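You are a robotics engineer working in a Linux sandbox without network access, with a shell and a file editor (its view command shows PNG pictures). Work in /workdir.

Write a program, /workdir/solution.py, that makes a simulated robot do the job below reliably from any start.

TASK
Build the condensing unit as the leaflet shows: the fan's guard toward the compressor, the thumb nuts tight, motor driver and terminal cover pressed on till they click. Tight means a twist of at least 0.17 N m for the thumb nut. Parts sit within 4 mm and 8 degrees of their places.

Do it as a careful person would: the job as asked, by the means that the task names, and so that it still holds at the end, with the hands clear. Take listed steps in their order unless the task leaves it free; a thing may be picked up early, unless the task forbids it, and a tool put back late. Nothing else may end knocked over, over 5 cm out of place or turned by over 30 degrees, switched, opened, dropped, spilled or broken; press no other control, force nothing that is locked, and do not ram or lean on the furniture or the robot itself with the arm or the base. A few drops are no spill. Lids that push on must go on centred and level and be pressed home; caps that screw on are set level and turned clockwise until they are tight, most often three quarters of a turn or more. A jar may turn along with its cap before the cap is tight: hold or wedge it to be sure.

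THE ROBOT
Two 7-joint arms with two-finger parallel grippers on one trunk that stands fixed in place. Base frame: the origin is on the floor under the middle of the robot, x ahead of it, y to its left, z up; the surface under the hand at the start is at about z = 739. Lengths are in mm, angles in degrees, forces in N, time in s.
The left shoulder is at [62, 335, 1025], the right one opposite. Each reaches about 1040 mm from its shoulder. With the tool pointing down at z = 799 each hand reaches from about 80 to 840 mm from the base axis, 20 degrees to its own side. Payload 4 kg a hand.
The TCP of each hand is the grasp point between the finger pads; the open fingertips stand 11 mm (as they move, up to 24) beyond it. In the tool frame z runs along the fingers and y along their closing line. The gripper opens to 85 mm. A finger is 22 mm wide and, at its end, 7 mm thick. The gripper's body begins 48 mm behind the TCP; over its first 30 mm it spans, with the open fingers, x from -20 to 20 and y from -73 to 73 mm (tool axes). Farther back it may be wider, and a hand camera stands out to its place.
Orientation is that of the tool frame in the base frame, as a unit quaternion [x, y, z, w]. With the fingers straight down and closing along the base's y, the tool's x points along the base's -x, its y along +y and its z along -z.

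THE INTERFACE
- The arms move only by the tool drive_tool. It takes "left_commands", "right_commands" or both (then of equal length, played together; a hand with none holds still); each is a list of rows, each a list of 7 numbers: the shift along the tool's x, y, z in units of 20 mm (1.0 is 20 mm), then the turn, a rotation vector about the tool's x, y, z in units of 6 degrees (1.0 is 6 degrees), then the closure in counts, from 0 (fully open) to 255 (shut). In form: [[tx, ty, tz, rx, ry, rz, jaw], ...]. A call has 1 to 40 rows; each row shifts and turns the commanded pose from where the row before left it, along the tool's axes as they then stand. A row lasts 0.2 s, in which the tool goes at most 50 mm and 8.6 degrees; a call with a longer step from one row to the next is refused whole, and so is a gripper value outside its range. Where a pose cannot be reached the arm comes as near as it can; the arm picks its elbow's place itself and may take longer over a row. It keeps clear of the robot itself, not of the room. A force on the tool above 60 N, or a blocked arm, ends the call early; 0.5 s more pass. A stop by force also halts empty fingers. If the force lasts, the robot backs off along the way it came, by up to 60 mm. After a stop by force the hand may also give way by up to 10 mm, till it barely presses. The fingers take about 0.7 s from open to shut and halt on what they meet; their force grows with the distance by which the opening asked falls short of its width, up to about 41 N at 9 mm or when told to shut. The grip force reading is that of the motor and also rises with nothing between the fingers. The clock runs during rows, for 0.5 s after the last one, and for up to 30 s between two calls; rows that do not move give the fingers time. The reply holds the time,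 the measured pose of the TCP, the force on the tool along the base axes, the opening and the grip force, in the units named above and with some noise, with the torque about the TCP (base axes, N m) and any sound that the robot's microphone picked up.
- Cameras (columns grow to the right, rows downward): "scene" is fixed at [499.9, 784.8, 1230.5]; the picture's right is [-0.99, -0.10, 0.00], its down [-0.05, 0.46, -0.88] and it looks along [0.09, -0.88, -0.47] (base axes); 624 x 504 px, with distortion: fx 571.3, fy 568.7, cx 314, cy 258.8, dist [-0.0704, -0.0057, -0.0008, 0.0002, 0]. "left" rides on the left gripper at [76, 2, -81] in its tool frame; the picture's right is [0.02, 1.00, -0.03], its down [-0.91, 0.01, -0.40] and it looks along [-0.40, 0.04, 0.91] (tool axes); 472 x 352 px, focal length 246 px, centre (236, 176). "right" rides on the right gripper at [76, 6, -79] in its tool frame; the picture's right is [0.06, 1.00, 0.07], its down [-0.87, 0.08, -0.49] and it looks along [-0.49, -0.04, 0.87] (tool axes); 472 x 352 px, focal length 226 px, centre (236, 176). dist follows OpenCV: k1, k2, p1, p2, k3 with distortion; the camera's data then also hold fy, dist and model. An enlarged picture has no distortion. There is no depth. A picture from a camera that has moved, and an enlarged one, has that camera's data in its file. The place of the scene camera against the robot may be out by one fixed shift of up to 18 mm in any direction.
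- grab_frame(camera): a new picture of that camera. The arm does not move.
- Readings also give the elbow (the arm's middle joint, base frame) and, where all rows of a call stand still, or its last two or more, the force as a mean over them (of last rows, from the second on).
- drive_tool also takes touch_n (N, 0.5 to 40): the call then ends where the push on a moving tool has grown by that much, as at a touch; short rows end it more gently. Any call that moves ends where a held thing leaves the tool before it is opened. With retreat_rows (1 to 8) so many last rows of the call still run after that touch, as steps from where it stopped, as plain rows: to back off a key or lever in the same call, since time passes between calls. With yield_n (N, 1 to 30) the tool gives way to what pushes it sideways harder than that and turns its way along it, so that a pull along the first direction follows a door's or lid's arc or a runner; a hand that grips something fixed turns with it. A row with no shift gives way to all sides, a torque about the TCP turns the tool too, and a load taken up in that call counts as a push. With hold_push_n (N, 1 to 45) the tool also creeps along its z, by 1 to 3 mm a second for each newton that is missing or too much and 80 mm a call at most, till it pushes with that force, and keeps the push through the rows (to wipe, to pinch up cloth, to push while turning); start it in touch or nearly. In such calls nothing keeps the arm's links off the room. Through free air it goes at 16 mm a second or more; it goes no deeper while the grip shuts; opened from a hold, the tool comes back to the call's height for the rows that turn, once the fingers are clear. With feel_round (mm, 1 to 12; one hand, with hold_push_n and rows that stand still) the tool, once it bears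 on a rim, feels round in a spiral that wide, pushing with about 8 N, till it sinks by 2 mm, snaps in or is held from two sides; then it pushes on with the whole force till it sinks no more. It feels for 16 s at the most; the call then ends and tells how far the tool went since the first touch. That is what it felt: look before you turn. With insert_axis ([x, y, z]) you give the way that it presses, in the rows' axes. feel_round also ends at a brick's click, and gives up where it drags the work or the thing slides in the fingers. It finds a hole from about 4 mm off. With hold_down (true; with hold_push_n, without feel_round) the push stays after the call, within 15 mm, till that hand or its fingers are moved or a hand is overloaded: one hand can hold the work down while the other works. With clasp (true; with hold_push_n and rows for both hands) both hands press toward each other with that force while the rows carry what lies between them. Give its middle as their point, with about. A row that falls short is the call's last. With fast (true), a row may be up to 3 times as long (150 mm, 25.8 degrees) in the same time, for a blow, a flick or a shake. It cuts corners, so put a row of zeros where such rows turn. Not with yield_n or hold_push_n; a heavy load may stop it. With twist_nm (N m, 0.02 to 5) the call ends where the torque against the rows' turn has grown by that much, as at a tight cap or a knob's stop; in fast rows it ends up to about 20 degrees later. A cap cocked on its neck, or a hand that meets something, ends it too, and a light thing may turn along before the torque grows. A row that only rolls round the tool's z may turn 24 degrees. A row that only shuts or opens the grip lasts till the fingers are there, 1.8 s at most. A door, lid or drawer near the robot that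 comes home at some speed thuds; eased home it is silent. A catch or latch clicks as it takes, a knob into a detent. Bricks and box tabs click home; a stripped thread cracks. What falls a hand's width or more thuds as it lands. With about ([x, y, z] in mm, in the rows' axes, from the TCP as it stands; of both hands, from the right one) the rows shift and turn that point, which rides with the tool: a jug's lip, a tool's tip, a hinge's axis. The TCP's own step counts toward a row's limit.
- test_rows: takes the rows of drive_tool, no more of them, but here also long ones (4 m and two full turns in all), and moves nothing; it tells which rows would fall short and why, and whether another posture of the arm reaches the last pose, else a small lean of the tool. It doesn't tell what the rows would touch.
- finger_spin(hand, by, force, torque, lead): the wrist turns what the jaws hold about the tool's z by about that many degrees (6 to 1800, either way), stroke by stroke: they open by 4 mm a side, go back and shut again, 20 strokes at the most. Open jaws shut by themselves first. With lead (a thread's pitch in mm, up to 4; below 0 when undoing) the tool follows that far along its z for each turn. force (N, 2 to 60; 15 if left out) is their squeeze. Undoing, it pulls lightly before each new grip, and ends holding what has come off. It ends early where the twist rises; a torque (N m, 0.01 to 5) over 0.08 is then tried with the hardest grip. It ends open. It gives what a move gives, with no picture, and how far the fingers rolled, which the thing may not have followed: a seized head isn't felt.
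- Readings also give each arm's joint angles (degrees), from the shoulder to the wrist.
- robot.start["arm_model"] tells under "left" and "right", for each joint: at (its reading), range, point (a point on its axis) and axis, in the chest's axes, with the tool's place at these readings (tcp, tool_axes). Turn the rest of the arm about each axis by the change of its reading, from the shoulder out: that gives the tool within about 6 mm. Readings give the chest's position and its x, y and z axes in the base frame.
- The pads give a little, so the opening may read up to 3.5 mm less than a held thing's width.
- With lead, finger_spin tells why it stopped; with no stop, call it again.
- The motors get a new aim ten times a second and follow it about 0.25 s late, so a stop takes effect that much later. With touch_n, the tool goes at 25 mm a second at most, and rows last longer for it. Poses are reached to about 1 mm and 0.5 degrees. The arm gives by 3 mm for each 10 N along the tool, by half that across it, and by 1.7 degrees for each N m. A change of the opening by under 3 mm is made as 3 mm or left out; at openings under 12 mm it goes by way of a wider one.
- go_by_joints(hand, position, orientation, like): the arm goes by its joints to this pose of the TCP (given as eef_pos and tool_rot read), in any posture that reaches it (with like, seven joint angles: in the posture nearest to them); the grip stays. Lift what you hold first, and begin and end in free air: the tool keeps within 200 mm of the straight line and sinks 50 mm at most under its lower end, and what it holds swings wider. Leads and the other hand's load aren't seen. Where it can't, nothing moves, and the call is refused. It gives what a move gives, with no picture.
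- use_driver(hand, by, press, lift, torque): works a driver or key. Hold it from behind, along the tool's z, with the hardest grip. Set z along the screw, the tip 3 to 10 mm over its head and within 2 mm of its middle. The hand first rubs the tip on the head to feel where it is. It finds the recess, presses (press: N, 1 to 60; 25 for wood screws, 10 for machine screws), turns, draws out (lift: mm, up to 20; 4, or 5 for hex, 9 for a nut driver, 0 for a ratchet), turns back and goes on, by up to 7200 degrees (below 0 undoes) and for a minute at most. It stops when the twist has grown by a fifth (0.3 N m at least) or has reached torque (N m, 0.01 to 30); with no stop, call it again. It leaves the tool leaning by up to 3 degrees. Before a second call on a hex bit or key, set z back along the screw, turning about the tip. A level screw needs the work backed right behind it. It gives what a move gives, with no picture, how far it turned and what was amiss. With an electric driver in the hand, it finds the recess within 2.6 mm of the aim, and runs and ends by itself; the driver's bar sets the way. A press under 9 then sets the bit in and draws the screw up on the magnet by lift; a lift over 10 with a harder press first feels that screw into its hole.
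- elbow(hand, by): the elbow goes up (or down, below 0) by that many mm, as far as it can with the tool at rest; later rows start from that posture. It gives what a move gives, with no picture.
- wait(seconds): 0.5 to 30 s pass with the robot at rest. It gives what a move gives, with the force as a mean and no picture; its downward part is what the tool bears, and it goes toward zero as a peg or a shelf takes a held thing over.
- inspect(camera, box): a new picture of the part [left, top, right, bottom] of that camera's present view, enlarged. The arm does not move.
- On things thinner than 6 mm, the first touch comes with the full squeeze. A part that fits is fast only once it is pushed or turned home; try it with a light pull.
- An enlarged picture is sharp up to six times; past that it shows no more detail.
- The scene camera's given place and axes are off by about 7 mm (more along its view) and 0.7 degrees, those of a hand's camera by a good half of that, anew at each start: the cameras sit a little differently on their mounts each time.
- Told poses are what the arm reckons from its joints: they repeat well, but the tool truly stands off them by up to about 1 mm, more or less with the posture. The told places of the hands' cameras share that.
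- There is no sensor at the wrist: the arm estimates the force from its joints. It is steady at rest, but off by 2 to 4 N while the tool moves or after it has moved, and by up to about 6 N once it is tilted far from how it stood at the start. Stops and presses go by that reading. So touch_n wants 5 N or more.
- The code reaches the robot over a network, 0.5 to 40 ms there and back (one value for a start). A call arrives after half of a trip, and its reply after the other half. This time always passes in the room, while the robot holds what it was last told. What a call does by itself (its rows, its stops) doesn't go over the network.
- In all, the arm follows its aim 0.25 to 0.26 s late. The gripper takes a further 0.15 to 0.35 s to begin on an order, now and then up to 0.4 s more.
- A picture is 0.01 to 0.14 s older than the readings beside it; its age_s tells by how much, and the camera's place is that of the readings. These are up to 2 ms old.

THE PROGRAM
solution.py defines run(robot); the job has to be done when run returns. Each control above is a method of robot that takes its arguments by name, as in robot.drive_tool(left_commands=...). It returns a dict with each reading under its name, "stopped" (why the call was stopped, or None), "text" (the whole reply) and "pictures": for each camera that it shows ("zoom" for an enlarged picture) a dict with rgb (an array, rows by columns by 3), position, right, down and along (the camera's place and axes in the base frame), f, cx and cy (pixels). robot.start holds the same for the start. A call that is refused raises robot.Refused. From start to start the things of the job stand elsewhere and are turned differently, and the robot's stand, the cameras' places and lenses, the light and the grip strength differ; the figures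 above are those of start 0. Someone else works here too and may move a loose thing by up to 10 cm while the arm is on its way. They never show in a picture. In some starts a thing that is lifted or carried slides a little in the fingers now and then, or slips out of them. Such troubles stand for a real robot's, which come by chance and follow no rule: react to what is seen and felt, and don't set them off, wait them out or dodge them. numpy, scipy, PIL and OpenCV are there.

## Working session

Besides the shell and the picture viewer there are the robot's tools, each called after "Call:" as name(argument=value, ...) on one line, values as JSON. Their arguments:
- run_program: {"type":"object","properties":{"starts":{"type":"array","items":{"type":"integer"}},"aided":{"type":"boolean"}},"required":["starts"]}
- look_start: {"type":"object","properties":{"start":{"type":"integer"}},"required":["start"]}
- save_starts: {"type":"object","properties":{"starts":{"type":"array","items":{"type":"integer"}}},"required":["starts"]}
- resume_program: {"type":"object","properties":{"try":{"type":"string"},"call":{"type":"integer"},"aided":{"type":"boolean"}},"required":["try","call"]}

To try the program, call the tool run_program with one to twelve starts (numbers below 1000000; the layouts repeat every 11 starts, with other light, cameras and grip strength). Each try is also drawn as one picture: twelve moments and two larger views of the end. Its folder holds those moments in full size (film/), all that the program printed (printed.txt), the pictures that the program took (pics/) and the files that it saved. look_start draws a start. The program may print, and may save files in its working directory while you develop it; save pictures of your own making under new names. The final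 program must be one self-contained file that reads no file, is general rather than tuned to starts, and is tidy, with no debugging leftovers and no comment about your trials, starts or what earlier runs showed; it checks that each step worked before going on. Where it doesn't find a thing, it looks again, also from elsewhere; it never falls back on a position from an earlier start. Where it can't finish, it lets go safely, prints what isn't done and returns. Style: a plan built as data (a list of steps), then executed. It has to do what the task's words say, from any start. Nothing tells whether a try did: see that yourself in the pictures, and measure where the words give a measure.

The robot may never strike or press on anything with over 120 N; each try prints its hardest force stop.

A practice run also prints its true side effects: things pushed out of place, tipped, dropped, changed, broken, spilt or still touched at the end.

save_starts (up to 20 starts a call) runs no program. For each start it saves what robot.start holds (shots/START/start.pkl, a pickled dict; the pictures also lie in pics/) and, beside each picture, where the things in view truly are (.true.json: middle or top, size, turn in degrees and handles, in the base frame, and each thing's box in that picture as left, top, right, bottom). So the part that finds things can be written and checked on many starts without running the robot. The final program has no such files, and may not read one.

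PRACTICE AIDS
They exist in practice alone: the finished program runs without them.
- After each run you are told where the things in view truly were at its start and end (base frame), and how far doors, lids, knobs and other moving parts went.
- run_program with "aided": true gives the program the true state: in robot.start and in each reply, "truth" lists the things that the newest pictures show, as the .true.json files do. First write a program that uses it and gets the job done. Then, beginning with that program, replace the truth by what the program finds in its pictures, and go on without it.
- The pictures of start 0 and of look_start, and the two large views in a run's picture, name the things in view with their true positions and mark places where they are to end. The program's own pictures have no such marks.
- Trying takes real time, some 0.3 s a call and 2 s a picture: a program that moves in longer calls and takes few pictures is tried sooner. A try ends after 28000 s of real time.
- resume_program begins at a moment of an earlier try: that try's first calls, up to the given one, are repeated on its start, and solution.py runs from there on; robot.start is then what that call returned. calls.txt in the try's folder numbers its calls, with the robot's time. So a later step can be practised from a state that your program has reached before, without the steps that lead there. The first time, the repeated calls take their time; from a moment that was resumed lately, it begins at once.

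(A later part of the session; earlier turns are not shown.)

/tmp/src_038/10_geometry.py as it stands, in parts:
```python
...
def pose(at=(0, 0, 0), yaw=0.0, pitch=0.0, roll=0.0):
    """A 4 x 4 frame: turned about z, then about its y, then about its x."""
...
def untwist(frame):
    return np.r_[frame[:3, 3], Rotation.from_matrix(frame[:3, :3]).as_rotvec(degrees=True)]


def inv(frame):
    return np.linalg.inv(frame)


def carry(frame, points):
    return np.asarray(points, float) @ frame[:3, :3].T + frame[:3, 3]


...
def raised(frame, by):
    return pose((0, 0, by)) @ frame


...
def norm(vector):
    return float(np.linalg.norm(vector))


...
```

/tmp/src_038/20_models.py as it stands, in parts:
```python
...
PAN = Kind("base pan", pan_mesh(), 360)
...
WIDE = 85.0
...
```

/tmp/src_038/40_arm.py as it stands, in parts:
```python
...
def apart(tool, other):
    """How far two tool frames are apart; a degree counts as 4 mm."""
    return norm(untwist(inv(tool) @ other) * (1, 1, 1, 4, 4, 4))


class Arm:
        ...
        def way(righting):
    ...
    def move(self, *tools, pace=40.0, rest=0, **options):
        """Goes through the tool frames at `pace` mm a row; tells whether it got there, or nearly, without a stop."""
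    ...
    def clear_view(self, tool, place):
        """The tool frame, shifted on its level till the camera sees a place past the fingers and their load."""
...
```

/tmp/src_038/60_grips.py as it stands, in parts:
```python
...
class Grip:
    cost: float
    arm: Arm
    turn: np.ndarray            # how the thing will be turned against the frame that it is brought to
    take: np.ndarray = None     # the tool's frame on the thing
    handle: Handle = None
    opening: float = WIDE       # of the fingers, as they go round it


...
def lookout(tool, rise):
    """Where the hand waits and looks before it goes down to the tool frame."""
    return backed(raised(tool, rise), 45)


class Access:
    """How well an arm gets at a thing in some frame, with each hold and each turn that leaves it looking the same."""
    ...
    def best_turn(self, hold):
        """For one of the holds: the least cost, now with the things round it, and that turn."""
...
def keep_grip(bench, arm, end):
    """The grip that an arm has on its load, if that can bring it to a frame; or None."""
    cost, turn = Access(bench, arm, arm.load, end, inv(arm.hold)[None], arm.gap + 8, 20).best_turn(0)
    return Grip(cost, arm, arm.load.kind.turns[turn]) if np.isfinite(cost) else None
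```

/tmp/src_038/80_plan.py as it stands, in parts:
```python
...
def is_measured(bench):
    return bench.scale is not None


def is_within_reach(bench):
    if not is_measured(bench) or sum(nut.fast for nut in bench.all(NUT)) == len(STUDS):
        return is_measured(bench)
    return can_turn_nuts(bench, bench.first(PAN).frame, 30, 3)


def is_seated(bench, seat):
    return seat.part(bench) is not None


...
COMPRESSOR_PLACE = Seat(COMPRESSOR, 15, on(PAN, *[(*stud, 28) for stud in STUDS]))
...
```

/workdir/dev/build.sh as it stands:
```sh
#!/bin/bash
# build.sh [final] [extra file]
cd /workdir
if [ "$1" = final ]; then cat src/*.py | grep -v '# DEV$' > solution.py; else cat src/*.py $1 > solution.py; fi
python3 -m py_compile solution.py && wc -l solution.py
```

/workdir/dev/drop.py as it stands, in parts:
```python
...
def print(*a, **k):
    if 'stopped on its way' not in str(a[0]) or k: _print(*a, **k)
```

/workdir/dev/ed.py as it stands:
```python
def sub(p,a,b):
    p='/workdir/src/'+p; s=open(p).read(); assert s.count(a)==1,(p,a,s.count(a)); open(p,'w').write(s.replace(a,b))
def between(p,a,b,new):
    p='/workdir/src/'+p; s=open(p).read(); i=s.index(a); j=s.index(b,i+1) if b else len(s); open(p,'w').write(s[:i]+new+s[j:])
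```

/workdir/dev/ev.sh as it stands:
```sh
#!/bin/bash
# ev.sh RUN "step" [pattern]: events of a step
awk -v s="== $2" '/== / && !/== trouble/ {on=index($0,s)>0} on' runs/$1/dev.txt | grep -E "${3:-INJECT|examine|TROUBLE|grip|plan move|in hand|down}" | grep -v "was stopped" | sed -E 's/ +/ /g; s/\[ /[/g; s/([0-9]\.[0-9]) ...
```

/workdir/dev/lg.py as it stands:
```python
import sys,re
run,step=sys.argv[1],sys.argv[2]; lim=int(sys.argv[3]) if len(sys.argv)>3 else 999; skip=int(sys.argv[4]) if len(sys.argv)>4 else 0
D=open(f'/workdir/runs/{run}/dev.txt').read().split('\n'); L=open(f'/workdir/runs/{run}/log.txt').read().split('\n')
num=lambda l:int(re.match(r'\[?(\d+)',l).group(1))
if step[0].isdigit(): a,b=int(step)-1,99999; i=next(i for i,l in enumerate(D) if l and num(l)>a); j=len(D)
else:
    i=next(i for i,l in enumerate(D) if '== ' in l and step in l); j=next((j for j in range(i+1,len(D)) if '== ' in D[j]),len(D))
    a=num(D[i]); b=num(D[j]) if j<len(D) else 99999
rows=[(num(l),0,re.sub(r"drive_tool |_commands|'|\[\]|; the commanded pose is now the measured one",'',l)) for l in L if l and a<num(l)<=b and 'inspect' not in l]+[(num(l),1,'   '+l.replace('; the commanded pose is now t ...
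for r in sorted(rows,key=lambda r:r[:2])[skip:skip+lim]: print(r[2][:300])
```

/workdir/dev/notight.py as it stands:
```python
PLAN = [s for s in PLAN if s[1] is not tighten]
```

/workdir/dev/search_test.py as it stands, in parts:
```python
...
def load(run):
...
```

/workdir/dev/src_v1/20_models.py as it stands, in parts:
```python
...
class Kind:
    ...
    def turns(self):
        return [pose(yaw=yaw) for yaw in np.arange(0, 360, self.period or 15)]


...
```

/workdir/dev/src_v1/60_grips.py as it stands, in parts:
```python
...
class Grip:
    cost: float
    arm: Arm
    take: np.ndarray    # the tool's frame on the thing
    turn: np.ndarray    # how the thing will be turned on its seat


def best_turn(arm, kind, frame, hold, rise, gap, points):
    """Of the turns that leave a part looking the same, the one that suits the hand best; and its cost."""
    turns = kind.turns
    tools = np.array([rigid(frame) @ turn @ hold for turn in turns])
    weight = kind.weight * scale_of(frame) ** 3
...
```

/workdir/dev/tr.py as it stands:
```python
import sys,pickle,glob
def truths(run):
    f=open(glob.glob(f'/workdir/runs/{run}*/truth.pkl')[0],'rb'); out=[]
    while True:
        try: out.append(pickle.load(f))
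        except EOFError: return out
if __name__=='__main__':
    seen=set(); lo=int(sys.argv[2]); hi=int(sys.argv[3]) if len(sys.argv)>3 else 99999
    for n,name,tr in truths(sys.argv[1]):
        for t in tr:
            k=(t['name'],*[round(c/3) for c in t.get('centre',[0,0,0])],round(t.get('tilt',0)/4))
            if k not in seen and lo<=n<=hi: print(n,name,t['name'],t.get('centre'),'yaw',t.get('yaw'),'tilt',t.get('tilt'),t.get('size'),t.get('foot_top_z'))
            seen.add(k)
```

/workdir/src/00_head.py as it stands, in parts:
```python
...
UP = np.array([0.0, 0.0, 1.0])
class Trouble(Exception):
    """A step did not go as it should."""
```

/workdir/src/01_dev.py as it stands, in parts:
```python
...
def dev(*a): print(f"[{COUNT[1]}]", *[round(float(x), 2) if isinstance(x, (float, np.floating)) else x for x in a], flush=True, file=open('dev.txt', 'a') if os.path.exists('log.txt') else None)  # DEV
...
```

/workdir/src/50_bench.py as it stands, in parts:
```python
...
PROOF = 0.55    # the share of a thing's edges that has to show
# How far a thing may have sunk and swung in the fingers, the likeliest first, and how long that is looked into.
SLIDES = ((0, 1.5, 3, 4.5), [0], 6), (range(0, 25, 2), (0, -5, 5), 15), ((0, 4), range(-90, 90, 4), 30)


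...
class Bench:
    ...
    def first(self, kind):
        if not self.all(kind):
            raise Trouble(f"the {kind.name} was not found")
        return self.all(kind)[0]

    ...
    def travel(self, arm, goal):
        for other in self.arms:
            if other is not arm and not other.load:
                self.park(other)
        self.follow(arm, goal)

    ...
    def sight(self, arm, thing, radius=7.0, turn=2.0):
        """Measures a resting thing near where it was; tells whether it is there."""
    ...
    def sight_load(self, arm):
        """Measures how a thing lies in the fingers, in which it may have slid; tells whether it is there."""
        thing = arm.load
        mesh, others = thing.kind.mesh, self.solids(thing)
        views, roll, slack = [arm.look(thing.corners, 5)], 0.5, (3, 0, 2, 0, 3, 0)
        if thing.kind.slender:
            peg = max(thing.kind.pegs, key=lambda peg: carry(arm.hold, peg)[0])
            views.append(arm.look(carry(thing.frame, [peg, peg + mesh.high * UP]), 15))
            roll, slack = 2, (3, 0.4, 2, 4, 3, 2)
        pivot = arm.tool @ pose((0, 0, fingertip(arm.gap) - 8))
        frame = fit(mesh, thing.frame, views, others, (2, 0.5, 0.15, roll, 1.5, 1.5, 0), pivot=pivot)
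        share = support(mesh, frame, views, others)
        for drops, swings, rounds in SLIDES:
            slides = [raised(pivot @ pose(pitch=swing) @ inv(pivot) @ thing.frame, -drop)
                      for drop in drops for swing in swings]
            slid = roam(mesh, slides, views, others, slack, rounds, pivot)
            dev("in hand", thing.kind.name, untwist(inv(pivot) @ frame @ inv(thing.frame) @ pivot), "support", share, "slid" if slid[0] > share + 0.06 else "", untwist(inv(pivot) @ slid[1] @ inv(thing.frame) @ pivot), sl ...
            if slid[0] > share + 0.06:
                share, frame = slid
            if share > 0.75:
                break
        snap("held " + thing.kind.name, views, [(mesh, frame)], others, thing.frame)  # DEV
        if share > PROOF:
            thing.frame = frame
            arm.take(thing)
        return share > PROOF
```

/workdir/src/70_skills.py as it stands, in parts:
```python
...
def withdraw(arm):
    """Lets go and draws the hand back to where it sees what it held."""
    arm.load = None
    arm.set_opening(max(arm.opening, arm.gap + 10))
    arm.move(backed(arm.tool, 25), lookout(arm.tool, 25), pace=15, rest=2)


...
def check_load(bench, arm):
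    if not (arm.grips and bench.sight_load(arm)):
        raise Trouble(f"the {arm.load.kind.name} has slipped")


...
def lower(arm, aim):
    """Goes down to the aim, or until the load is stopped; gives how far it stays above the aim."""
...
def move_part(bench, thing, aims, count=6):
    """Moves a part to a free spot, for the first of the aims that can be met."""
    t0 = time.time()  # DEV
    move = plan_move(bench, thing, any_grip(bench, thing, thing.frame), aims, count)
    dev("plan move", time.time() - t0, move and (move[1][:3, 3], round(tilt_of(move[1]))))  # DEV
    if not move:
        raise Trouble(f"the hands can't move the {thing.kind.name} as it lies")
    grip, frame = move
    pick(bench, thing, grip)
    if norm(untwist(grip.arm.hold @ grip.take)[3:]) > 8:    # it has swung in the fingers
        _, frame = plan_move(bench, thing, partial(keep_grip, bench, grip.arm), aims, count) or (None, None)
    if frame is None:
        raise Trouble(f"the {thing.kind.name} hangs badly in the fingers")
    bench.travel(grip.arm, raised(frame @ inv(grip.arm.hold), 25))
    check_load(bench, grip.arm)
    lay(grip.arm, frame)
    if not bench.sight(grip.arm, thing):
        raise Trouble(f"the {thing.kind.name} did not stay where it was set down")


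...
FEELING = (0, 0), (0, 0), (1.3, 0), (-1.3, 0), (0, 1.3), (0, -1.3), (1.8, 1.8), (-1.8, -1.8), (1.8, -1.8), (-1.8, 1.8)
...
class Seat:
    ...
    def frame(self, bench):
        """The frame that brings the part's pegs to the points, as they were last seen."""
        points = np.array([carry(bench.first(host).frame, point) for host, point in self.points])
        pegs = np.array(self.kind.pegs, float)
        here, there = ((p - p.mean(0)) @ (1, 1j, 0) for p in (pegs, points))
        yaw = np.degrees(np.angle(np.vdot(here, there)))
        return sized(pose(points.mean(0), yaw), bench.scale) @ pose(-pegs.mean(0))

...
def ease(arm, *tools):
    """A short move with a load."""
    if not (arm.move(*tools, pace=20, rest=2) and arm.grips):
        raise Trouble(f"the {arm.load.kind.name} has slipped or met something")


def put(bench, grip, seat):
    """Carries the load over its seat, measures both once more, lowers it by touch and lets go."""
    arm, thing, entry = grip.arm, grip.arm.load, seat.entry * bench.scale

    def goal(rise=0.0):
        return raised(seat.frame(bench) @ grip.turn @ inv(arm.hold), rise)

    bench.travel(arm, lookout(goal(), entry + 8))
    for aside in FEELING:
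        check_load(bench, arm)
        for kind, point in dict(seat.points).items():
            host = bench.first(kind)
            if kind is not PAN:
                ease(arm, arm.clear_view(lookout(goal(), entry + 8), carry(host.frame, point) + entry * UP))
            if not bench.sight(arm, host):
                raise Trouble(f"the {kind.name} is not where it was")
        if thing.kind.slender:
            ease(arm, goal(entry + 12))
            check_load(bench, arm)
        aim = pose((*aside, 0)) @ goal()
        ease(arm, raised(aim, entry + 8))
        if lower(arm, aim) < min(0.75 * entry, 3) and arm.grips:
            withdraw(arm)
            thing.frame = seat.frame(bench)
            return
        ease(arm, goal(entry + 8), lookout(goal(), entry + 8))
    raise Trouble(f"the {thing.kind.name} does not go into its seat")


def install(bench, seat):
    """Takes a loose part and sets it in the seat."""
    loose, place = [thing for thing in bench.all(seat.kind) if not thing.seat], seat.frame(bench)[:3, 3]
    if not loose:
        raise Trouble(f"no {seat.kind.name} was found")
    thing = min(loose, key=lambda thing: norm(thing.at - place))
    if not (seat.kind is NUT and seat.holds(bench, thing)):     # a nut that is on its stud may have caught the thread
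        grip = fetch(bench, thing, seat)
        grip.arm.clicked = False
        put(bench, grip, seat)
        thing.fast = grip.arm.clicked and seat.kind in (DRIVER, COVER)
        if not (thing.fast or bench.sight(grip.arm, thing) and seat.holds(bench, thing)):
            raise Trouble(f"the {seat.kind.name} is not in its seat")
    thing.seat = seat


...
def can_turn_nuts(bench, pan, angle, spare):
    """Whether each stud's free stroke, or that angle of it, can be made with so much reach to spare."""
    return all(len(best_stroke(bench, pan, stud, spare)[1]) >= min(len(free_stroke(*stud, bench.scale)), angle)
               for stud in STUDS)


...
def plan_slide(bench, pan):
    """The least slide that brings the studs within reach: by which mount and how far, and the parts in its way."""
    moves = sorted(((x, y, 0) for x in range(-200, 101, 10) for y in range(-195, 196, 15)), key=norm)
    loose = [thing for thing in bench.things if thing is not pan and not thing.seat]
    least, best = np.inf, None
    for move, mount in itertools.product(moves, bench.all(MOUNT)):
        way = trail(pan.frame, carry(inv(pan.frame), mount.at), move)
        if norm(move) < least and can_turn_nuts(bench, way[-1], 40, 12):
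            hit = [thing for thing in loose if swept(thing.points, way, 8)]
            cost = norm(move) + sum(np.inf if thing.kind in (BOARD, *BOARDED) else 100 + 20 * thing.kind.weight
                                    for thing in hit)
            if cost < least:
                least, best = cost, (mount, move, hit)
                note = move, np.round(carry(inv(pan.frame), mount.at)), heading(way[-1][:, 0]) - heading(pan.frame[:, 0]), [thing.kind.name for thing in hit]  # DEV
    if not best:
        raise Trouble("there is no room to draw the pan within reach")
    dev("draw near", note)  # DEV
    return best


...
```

```bash
cd /workdir && cat > dev/audit.py <<'E'
import sys,re,glob,pickle,numpy as np
N={'mount':'compressor mount','compressor':'small compressor','thumb nut':'thumb nut','motor driver':'motor driver','terminal cover':'terminal cover','fan':'guarded fan','receiver':'small receiver','condenser':'finned condenser','liquid pipe':'liquid pipe','discharge pipe':'discharge pipe'}
for run in sorted(sum((glob.glob('runs/'+p) for p in sys.argv[1:]),[])):
    try: f=open(run+'/truth.pkl','rb')
    except: continue
    steps=[(int(m[1]),m[2]) for m in re.finditer(r'\[(\d+)\] == (.*) \d+',open(run+'/dev.txt').read()) if m[2]!='trouble']
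    known={}; out=[]
    while True:
        try: c,n,T=pickle.load(f)
        except EOFError: break
        step=[s for k,s in steps if k<c]; step=step[-1] if step else ''
        part=next((N[k] for k in N if step.startswith(('set '+k,'set the '+k))),None)
        ev=[]
        for t in T:
            if 'centre' not in t: continue
            L=known.setdefault(t['name'],[]); p=np.array([*t['centre'],t.get('tilt',0)],float)
            d=[np.linalg.norm((p-q)[:3]) for q in L]
            if not L or (t['name'] in('thumb nut','compressor mount') and min(d)>20): L.append(p); continue
            k=int(np.argmin(d)); m=p-L[k]
            if np.linalg.norm(m[:2])>1.9 or abs(m[3])>2.5:
                L[k]=p
                if t['name']!=part and not step.startswith('bring') and not(t['name']=='thumb nut' and step.startswith('tighten')): ev.append(t['name'].split()[-1]+str(m.astype(int).tolist()).replace(' ',''))
        if ev: out.append(f'   [{c}] {step}: '+' '.join(ev[:4]))
    print(run[5:]); 
    for o in out[:8]: print(o)
E
python3 dev/audit.py '038*' '040*' '033*'
```

```text
033_start204
   [256] tighten thumb nut 1: compressor[1,2,-22,0]
033_start205
   [284] tighten thumb nut 1: mount[-5,4,-4,0] mount[-5,0,0,0] mount[-7,3,0,0] compressor[-6,3,-24,0]
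   [290] tighten thumb nut 1: mount[-9,2,0,0] mount[-10,-2,0,0] mount[-14,0,0,0] compressor[-12,1,0,0]
   [315] tighten thumb nut 1: mount[-3,0,0,0] compressor[-2,0,0,0]
   [321] tighten thumb nut 1: mount[-8,2,0,0] mount[-9,-3,0,0] mount[-10,1,0,0] compressor[-7,11,9,10]
   [324] tighten thumb nut 1: compressor[-2,-12,-9,-10]
   [425] tighten thumb nut 1: mount[-4,3,0,1] mount[-5,0,0,1] mount[-7,1,0,0] compressor[-5,5,2,3]
   [427] tighten thumb nut 1: compressor[2,8,7,7]
   [429] tighten thumb nut 1: compressor[-2,-10,-9,-10]
033_start206
033_start207
033_start208
   [279] tighten thumb nut 1: mount[-2,-1,0,0]
033_start209
033_start210
   [221] set the compressor: mount[-2,0,0,0] mount[-1,2,0,0]
033_start212
038_start220
   [159] set thumb nut 1: mount[-12,-2,0,0] mount[-9,-5,0,0] mount[-9,-1,-3,0] compressor[-11,-3,-66,0]
   [165] set thumb nut 1: mount[-8,-1,0,0] mount[-7,-1,0,0] mount[-6,1,0,0] compressor[-8,0,0,0]
   [171] set thumb nut 1: mount[-5,-1,0,0] mount[-3,-2,0,0] mount[-4,-1,0,0] compressor[-4,-1,0,0]
   [183] set thumb nut 1: mount[-7,-1,0,0] mount[-6,-2,0,0] mount[-5,0,0,0] compressor[-6,-1,0,0]
   [245] set thumb nut 3: mount[-12,0,0,0] mount[-10,-2,0,0] mount[-10,1,0,0] compressor[-11,-1,0,0]
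   [251] set thumb nut 3: mount[-2,-1,0,0] mount[-2,-1,0,0] mount[-2,-1,0,0] compressor[-2,-1,0,0]
   [257] set thumb nut 3: mount[-9,-1,0,0] mount[-8,-1,0,0] mount[-8,0,0,0] compressor[-8,-1,0,0]
   [275] set thumb nut 3: mount[-10,-2,0,0] mount[-10,-3,0,0] mount[-9,-2,0,0] compressor[-10,-2,0,0]
038_start221
038_start222
038_start223
038_start224
038_start225
038_start226
038_start227
038_start228
038_start229
038_start230
040_start301
040_start308
```

```bash
cd /workdir && grep -n "keep_grip\|Grip(" src/*.py; sed -n '/^def move_part/,/^def free_hands/p' src/70_skills.py | grep -n DEV; sed -n '/^def keep_grip/,$p' src/60_grips.py
```

```text
src/60_grips.py:102:                            best = Grip(least, here.arm, second @ inv(first), first @ there.holds[k], handle, here.gap)
src/60_grips.py:107:def keep_grip(bench, arm, end):
src/60_grips.py:110:    return Grip(cost, arm, arm.load.kind.turns[turn]) if np.isfinite(cost) else None
src/70_skills.py:112:        _, frame = plan_move(bench, thing, partial(keep_grip, bench, grip.arm), aims, count) or (None, None)
src/70_skills.py:129:            move = arm.grips and plan_move(bench, thing, partial(keep_grip, bench, arm), aims)
3:    t0 = time.time()  # DEV
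5:    dev("plan move", time.time() - t0, move and (move[1][:3, 3], round(tilt_of(move[1]))))  # DEV
def keep_grip(bench, arm, end):
    """The grip that an arm has on its load, if that can bring it to a frame; or None."""
    cost, turn = Access(bench, arm, arm.load, end, inv(arm.hold)[None], arm.gap + 8, 20).best_turn(0)
    return Grip(cost, arm, arm.load.kind.turns[turn]) if np.isfinite(cost) else None
```

```bash
cd /workdir && W=200 dev/ev.sh 038_start220 "set thumb nut 1" . | head -24; python3 dev/lg.py 038_start220 154 12 | cut -c1-230;  W=200 dev/ev.sh 038_start220 "set thumb nut 3" . | head -20; python3 dev/tr.py 038_start220 150 166 | grep nut
```

```text
[145] == set thumb nut 1 296
[145] grip thumb nut ('right', 0, 6, 6, 0.0, 0.8, 2.4)
[147] sight thumb nut [480.9 -259.7 738.9] 0.4 moved [-0.5 -0.6 -0. 0. 0. 0.5] support 0.9
[150] gripped -1.2 30.6 [0.7 0.3 -0.1 -0.4 -0.1 0. ] [-0.6 1.3 0.9]
[152] in hand thumb nut [-0.3 0.5 -0.0 0.0 0.3 -0.0] support 0.8 [0.3 -0.0 -0.8 -0. 0.2 0. ] 0.8
[154] in hand thumb nut [0.7 0.2 0.0 -0.1 1.9 -0.0] support 0.8 [-0.5 -0.0 1.7 -0. 0.4 -0. ] 0.9
[155] sight base pan [688.1 -117.2 738.9] -89.7 moved [-0.1 -0.3 0. -0. 0. -0.1] support 0.75
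[157] down stopped in row 4 (right hand): the force on the tool changed [1.3 0.2 2.5] [2.3 1.9 1.5]
[158] down [1.3 0.2 2.5] [3.7 1.2 6.2]
[160] in hand thumb nut [0.3 0.3 0.0 -0.1 3.2 -0.0] support 0.8 [-0.9 0. 1.6 -0. 2.3 -0. ] 0.89
[161] sight base pan [681.2 -119.5 738.9] -91.8 moved [2.2 -6.9 0. -0. 0. -2.1] support 0.78
[163] down stopped in row 4 (right hand): the force on the tool changed [1.2 -0.5 2.5 ] [3.5 -0.9 2.2]
[164] down [1.2 -0.4 2.5 ] [3.7 -1.3 7.3]
[166] in hand thumb nut [0.7 -0.3 0.0 -0.3 3.0 0.1] support 0.8 [0.8 0. -0.2 -0. 2.5 0. ] 0.79
[167] sight base pan [675.4 -119.2 738.9] -92.9 moved [-0.0 -5.8 0. -0. 0. -1.1 ] support 0.76
[169] down [0.7 0.1 2.7] [-1.3 -0.3 5.9]
[170] down [0.7 0.0 2.6] [-4.9 -1.2 14.2]
[172] in hand thumb nut [0.7 0.3 0.1 -0.3 2.8 -0.0] support 0.8 [-0.0 0. 1.1 -0. 2.4 0. ] 0.88
[173] sight base pan [672.6 -120.5 738.9] -93.6 moved [1.4 -2.7 0. -0. 0. -0.6] support 0.72
[175] down stopped in row 4 (right hand): the force on the tool changed [0.1 -0.3 6.1 ] [0.5 1.5 0.6]
[176] down stopped in row 3 (right hand): the force on the tool changed [0.1 -0.0 6.1 ] [0.2 1.8 0.3]
[177] short [-1.7 -0.1 23.6 0.1 0.2 -0.3]
[178] in hand thumb nut [-0.4 -0.4 0.0 -0.2 0.5 0.1] support 0.9 [-0.0 0.0 -0.6 -0. -0.4 0. ] 0.81
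[179] sight base pan [672.4 -120.6 738.9] -93.8 moved [0.1 -0.1 0. 0. -0. -0.2] support 0.75
   [154] in hand thumb nut [ 0.75  0.27  0.07 -0.18  1.98 -0.09] support 0.89  [-0.5  -0.02  1.77 -0.    0.4  -0.  ] 0.9
   [155] sight base pan [ 688.15 -117.28  738.97] -89.77 moved [-0.12 -0.34  0.   -0.    0.   -0.17] support 0.75
156 {right: 5} 326.5 [755.3, -161.7, 816.8] [-0.8, 0.9, -0.2] [-0.14, -0.17, 0.14] 21.8 31.0 [6.3, 69.7, -29.3, 33.4, 27.5, 77.1, 7.7] 
157 {right: 4, touch_n: 7} 328.0 [756.1, -160.9, 807.6] [2.3, 1.9, 1.5] [-0.2, -0.03, 0.09] 21.8 31.1 [6.1, 69.9, -29.1, 34.9, 27.5, 75.2, 7.4] ["stopped in row 4 (right hand): the force on the tool changed by as much as was asked
   [157]   down stopped in row 4 (right hand): the force on the tool changed [1.33 0.25 2.51] [2.3 1.9 1.5]
158 {right: 2, touch_n: 10} 328.9 [756.1, -160.9, 807.6] [3.7, 1.2, 6.2] [-0.19, 0.01, 0.06] 21.8 30.5 [6.2, 70.1, -29.1, 34.3, 27.4, 75.6, 7.9] 
   [158]   down  [1.33 0.25 2.51] [3.7 1.2 6.2]
159 {right: 6} 330.7 [750.1, -162.4, 856.8] [0.8, 1.3, 0.4] [-0.17, 0.1, 0.1] 21.8 30.6 [7.1, 67.8, -28.9, 30.0, 26.2, 82.8, 8.7] 
   [160] in hand thumb nut [ 0.38  0.35  0.09 -0.14  3.24 -0.08] support 0.88  [-0.97  0.    1.69 -0.    2.37 -0.  ] 0.89
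   [161] sight base pan [ 681.25 -119.5   738.97] -91.88 moved [ 2.2  -6.91  0.   -0.    0.   -2.12] support 0.78
162 {right: 5} 333.1 [746.2, -166.3, 816.5] [-0.8, 1.9, -0.6] [-0.23, -0.16, -0.05] 21.8 30.9 [7.7, 71.4, -27.7, 28.8, 26.4, 82.6, 8.9] 
163 {right: 4, touch_n: 7} 334.6 [747.8, -165.8, 807.7] [3.5, -0.9, 2.2] [0.02, 0.12, -0.06] 21.8 30.9 [7.7, 72.0, -27.5, 29.0, 26.4, 81.7, 9.2] ["stopped in row 4 (right hand): the force on the tool changed by as much as was aske
[231] == set thumb nut 3 486
[231] grip thumb nut ('right', 0, 6, 6, 0.0, 0.4, 0.6)
[233] sight thumb nut [606.4 -546.9 738.9] -0.1 moved [-0.5 0.1 0. -0. 0. -0.1] support 0.9
[236] gripped -0.0 30.6 [0.0 -0.1 0.1 0.3 0.0 0.1] [0.4 1.3 1.1]
[238] in hand thumb nut [-0.5 -0.1 -0.0 0.0 0.8 0.1] support 0.8 slid [0.8 0.0 -1.5 0. 2.2 -0. ] 0.94
[240] in hand thumb nut [0.2 -0.1 0.0 0.1 -0.0 0.3] support 0.9 [-0.3 0.0 0.6 0. -0.9 -0. ] 0.91
[241] sight base pan [668.4 -121.8 738.9] -94.9 moved [0.5 0.4 0. -0. 0. 0.0] support 0.73
[243] down stopped in row 4 (right hand): the force on the tool changed [1.0 -0.3 2.0] [1.9 0.5 1.2]
[244] down [0.9 -0.3 2.0] [1.7 -0.2 8.3]
[246] in hand thumb nut [0.2 0.0 0.0 -0.1 1.0 -0.2 ] support 0.9 [-1.0 -0. 1.4 0. 0.0 -0. ] 0.92
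[247] sight base pan [661.2 -122.0 738.9] -95.4 moved [0.8 -7.1 -0. -0. 0. -0.5] support 0.59
[249] down stopped in row 4 (right hand): the force on the tool changed [-0.7 0.0 2.0] [-0.5 1.4 1.1]
[250] down stopped in row 2 (right hand): the force on the tool changed [-0.7 -0.0 2.0] [-0.3 2. 2.1]
[252] in hand thumb nut [0.3 -0.0 0.0 0.0 0.7 -0.1] support 0.9 [-0.9 0.0 1.4 0. -2.4 -0. ] 0.89
[253] sight base pan [657.3 -122.6 738.9] -96.4 moved [0.9 -3.8 0. -0. 0. -0.9] support 0.77
[255] down stopped in row 4 (right hand): the force on the tool changed [0.3 -0.5 2.0] [-0.1 0.9 2.4]
[256] down [0.3 -0.5 2.0] [-1.8 -0.7 9.9]
[258] in hand thumb nut [0.0 0.3 0.0 0.1 0.8 0.0] support 0.9 [-1.8 0. 1.9 0. -1.0 0. ] 0.92
[259] sight base pan [650.0 -123.2 738.9] -97.3 moved [1.4 -7.1 0. -0. 0. -0.8] support 0.8
[261] down stopped in row 4 (right hand): the force on the tool changed [0.2 -0.2 5.8 ] [0.4 1.3 1.4]
150 drive_tool thumb nut [481.0, -260.0, 746.0] yaw -90.0 tilt 0 [22.0, 22.0, 15.0] [739.0, 754.0]
151 drive_tool thumb nut [481.0, -260.0, 771.0] yaw -90.0 tilt 0 [22.0, 22.0, 15.0] [764.0, 779.0]
153 drive_tool thumb nut [752.0, -162.0, 838.0] yaw -15.0 tilt 0 [22.0, 22.0, 15.0] [831.0, 846.0]
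155 inspect thumb nut [752.0, -162.0, 839.0] yaw -15.0 tilt 0 [22.0, 22.0, 15.0] [831.0, 846.0]
156 drive_tool thumb nut [755.0, -162.0, 793.0] yaw -15.0 tilt 2 [22.0, 22.0, 15.0] [785.0, 801.0]
157 drive_tool thumb nut [756.0, -161.0, 784.0] yaw -15.0 tilt 0 [22.0, 22.0, 15.0] [776.0, 791.0]
159 drive_tool thumb nut [750.0, -163.0, 832.0] yaw -15.0 tilt 1 [22.0, 22.0, 15.0] [825.0, 840.0]
161 inspect thumb nut [750.0, -163.0, 833.0] yaw -15.0 tilt 1 [22.0, 22.0, 15.0] [825.0, 840.0]
162 drive_tool thumb nut [745.0, -167.0, 792.0] yaw -15.0 tilt 1 [22.0, 22.0, 15.0] [784.0, 800.0]
163 drive_tool thumb nut [747.0, -166.0, 784.0] yaw -15.0 tilt 0 [22.0, 22.0, 15.0] [776.0, 791.0]
165 drive_tool thumb nut [744.0, -164.0, 833.0] yaw -15.0 tilt 2 [22.0, 22.0, 15.0] [825.0, 841.0]
```

```bash
cd /workdir && cat > /tmp/e.py <<'E'
exec(open('dev/ed.py').read())
sub('60_grips.py','''    take: np.ndarray = None     # the tool's frame on the thing
    handle: Handle = None
    opening: float = WIDE       # of the fingers, as they go round it
''','''    take: np.ndarray            # the tool's frame on the thing
    handle: Handle = None
    opening: float = WIDE       # of the fingers, as they go round it

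    @property
    def has_slid(self):
        return norm(untwist(self.arm.hold @ self.take)) > 7
''')
between('60_grips.py','def keep_grip',None,'''def keep_grip(bench, arm, end, entry=10):
    """The grip that an arm has on its load, if that can bring it to a frame; or None."""
    take = inv(arm.hold)
    cost, turn = Access(bench, arm, arm.load, end, take[None], arm.gap + 8, entry + 10).best_turn(0)
    return Grip(cost, arm, arm.load.kind.turns[turn], take) if np.isfinite(cost) else None
''')
sub('70_skills.py','''    if norm(untwist(grip.arm.hold @ grip.take)[3:]) > 8:    # it has swung in the fingers
''','''    if grip.has_slid:
''')
between('70_skills.py','def put(','def install(','''def bring_over(bench, grip, seat):
    """Carries the load over its seat; gives the grip that the hand has on it there."""
    arm, end, entry = grip.arm, seat.frame(bench), seat.entry * bench.scale
    for _ in range(3):
        if grip.has_slid and not (grip := keep_grip(bench, arm, end, entry)):
            break
        bench.travel(arm, lookout(end @ grip.turn @ inv(arm.hold), entry + 8))
        check_load(bench, arm)
        dev("hold", untwist(arm.hold @ grip.take), grip.cost)  # DEV
        if not grip.has_slid:
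            return grip
    raise Trouble(f"the {arm.load.kind.name} hangs badly in the fingers")


def put(bench, grip, seat):
    """Carries the load over its seat, measures both once more, lowers it by touch and lets go."""
    arm, thing, entry = grip.arm, grip.arm.load, seat.entry * bench.scale

    def goal(rise=0.0):
        return raised(seat.frame(bench) @ grip.turn @ inv(arm.hold), rise)

    for aside in FEELING:
        grip = bring_over(bench, grip, seat)
        above = lookout(goal(), entry + 8)
        for kind, point in dict(seat.points).items():
            host = bench.first(kind)
            if kind is not PAN:
                ease(arm, arm.clear_view(above, carry(host.frame, point) + entry * UP))
            if not bench.sight(arm, host):
                raise Trouble(f"the {kind.name} is not where it was")
        if apart(arm.tool, above) > 18:
            ease(arm, above)
        if thing.kind.slender:
            ease(arm, goal(entry + 12))
            check_load(bench, arm)
        aim = pose((*aside, 0)) @ goal()
        ease(arm, raised(aim, entry + 8))
        if lower(arm, aim) < min(0.75 * entry, 3) and arm.grips:
            withdraw(arm)
            thing.frame = seat.frame(bench)
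            return
        arm.move(raised(aim, entry + 8), pace=4)
        ease(arm, above)
    raise Trouble(f"the {thing.kind.name} does not go into its seat")


''')
between('80_plan.py','def is_within_reach','def is_seated','''def is_within_reach(bench):
    """Whether the hands can turn the nuts. This is settled before the compressor covers the mounts."""
    if not is_measured(bench):
        return False
    return is_seated(bench, COMPRESSOR_PLACE) or can_turn_nuts(bench, bench.first(PAN).frame, 30, 5)


''')
sub('70_skills.py','can_turn_nuts(bench, way[-1], 40, 12)','can_turn_nuts(bench, way[-1], 40, 18)')
sub('50_bench.py','''# How far a thing may have sunk and swung in the fingers, the likeliest first, and how long that is looked into.
SLIDES = ((0, 1.5, 3, 4.5), [0], 6), (range(0, 25, 2), (0, -5, 5), 15), ((0, 4), range(-90, 90, 4), 30)
''','''# How far a thing may have sunk, shifted and swung in the fingers, the likeliest first, and how long that is looked into.
SLIDES = [((0, 1.5, 3, 4.5), [0], [0], 6),
          (range(0, 25, 2), [0], (0, -5, 5), 15),
          (range(0, 28, 3), range(-12, 13, 3), [0], 15),
          ((0, 4), [0], range(-90, 90, 4), 30)]
''')
sub('50_bench.py','''        for drops, swings, rounds in SLIDES:
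            slides = [raised(pivot @ pose(pitch=swing) @ inv(pivot) @ thing.frame, -drop)
                      for drop in drops for swing in swings]
''','''        for *ways, rounds in SLIDES:
            slides = [raised(pivot @ pose((shift, 0, 0), pitch=swing) @ inv(pivot) @ thing.frame, -drop)
                      for drop, shift, swing in itertools.product(*ways)]
''')
E
python3 /tmp/e.py && dev/build.sh && (python3 dev/slide_test.py 1 > /tmp/s1.txt & python3 dev/slide_test.py 2 > /tmp/s2.txt; wait; cat /tmp/s1.txt /tmp/s2.txt | sed -E 's/array//; s/([0-9]\.[0-9])[0-9]{3,}/\1/g')
```

```text
2213 solution.py
0 1.0 ((-100, -45, 0), ([47., 72., 12.]), -14.5, []) 1 min x 554
0 0.97 ((-70, -30, 0), ([47., 72., 12.]), -12.6, []) 1 min x 573
1 1.01 ((-50, 0, 0), ([47., 72., 12.]), -10.2, []) 1 min x 521
1 0.97 ((-70, 45, 0), ([ 47., -36.,  12.]), -9.7, []) 1 min x 531
2 0.94 ((-100, 0, 0), ([47., 72., 12.]), -12.4, []) 1 min x 550
2 1.04 ((-150, 90, 0), ([47., 72., 12.]), 16.5, []) 2 min x 420
3 1.07 ((-60, 0, 0), ([47., 72., 12.]), -6.8, []) 1 min x 531
3 0.95 ((-60, 0, 0), ([ 47., -36.,  12.]), -7.2, []) 1 min x 544
4 1.02 ((-160, 0, 0), ([ 47., -36.,  12.]), -25.7, ['thumb nut']) 3 min x 516
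4 0.93 ((-110, 0, 0), ([ 47., -36.,  12.]), -12.9, ['thumb nut']) 3 min x 518
5 0.94 ((-110, 0, 0), ([ 47., -36.,  12.]), -14.2, []) 1 min x 533
5 0.96 ((-80, 0, 0), ([47., 72., 12.]), -9.7, []) 1 min x 524
6 1.03 ((-80, 0, 0), ([ 47., -36.,  12.]), -10.4, []) 1 min x 534
6 1.03 ((-20, 0, 0), ([47., 72., 12.]), -3.5, []) 1 min x 529
7 0.94 ((-100, 0, 0), ([47., 72., 12.]), -8.2, []) 1 min x 526
7 0.95 ((-100, 0, 0), ([47., 72., 12.]), -6.8, []) 1 min x 498
8 0.98 ((-120, 0, 0), ([ 47., -36.,  12.]), -14.9, []) 1 min x 517
8 1.0 ((-100, 30, 0), ([ 47., -36.,  12.]), -16.8, []) 1 min x 517
9 0.95 0 min x 372
9 1.02 0 min x 333
10 0.92 0 min x 565
10 0.92 0 min x 555
0 0.96 ((-60, 0, 0), ([ 47., -36.,  12.]), -7.2, []) 1 min x 564
0 1.02 ((-70, -15, 0), ([ 47., -36.,  12.]), -6.8, []) 1 min x 567
1 0.96 ((-60, 15, 0), ([ 47., -36.,  12.]), -3.2, []) 1 min x 533
1 0.99 ((-80, 30, 0), ([47., 72., 12.]), -14.1, []) 1 min x 531
2 0.97 ((-140, 0, 0), ([ 47., -36.,  12.]), -20.0, []) 1 min x 550
2 0.94 ((-100, 0, 0), ([ 47., -36.,  12.]), -15.1, []) 1 min x 554
3 1.03 ((-60, 0, 0), ([ 47., -36.,  12.]), -8.5, []) 1 min x 549
3 1.0 ((-50, -15, 0), ([ 47., -36.,  12.]), -5.8, []) 1 min x 544
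4 1.06 ((-150, -45, 0), ([47., 72., 12.]), -26.0, ['thumb nut']) 3 min x 479
4 1.03 ((-120, -15, 0), ([47., 72., 12.]), -18.8, ['thumb nut']) 3 min x 492
5 0.94 ((-60, -15, 0), ([ 47., -36.,  12.]), -5.2, []) 1 min x 536
5 0.95 ((-60, 0, 0), ([47., 72., 12.]), -10.1, []) 1 min x 521
6 0.92 ((-50, 0, 0), ([47., 72., 12.]), -8.0, []) 1 min x 553
6 1.0 ((-60, 0, 0), ([ 47., -36.,  12.]), -8.0, []) 1 min x 551
7 0.93 ((-80, -30, 0), ([47., 72., 12.]), -12.3, []) 1 min x 539
7 0.92 ((-90, 0, 0), ([47., 72., 12.]), -6.1, []) 1 min x 506
8 0.94 ((-70, 0, 0), ([ 47., -36.,  12.]), -7.8, []) 1 min x 521
8 0.97 ((-60, -15, 0), ([47., 72., 12.]), -10.9, []) 1 min x 521
9 0.99 0 min x 329
9 0.99 0 min x 368
10 0.93 0 min x 554
10 0.99 ((-40, 0, 0), ([47., 72., 12.]), -8.0, []) 1 min x 539
```

```bash
cd /workdir && dev/build.sh "dev/notight.py dev/drop.py"
```

```text
2244 solution.py
```

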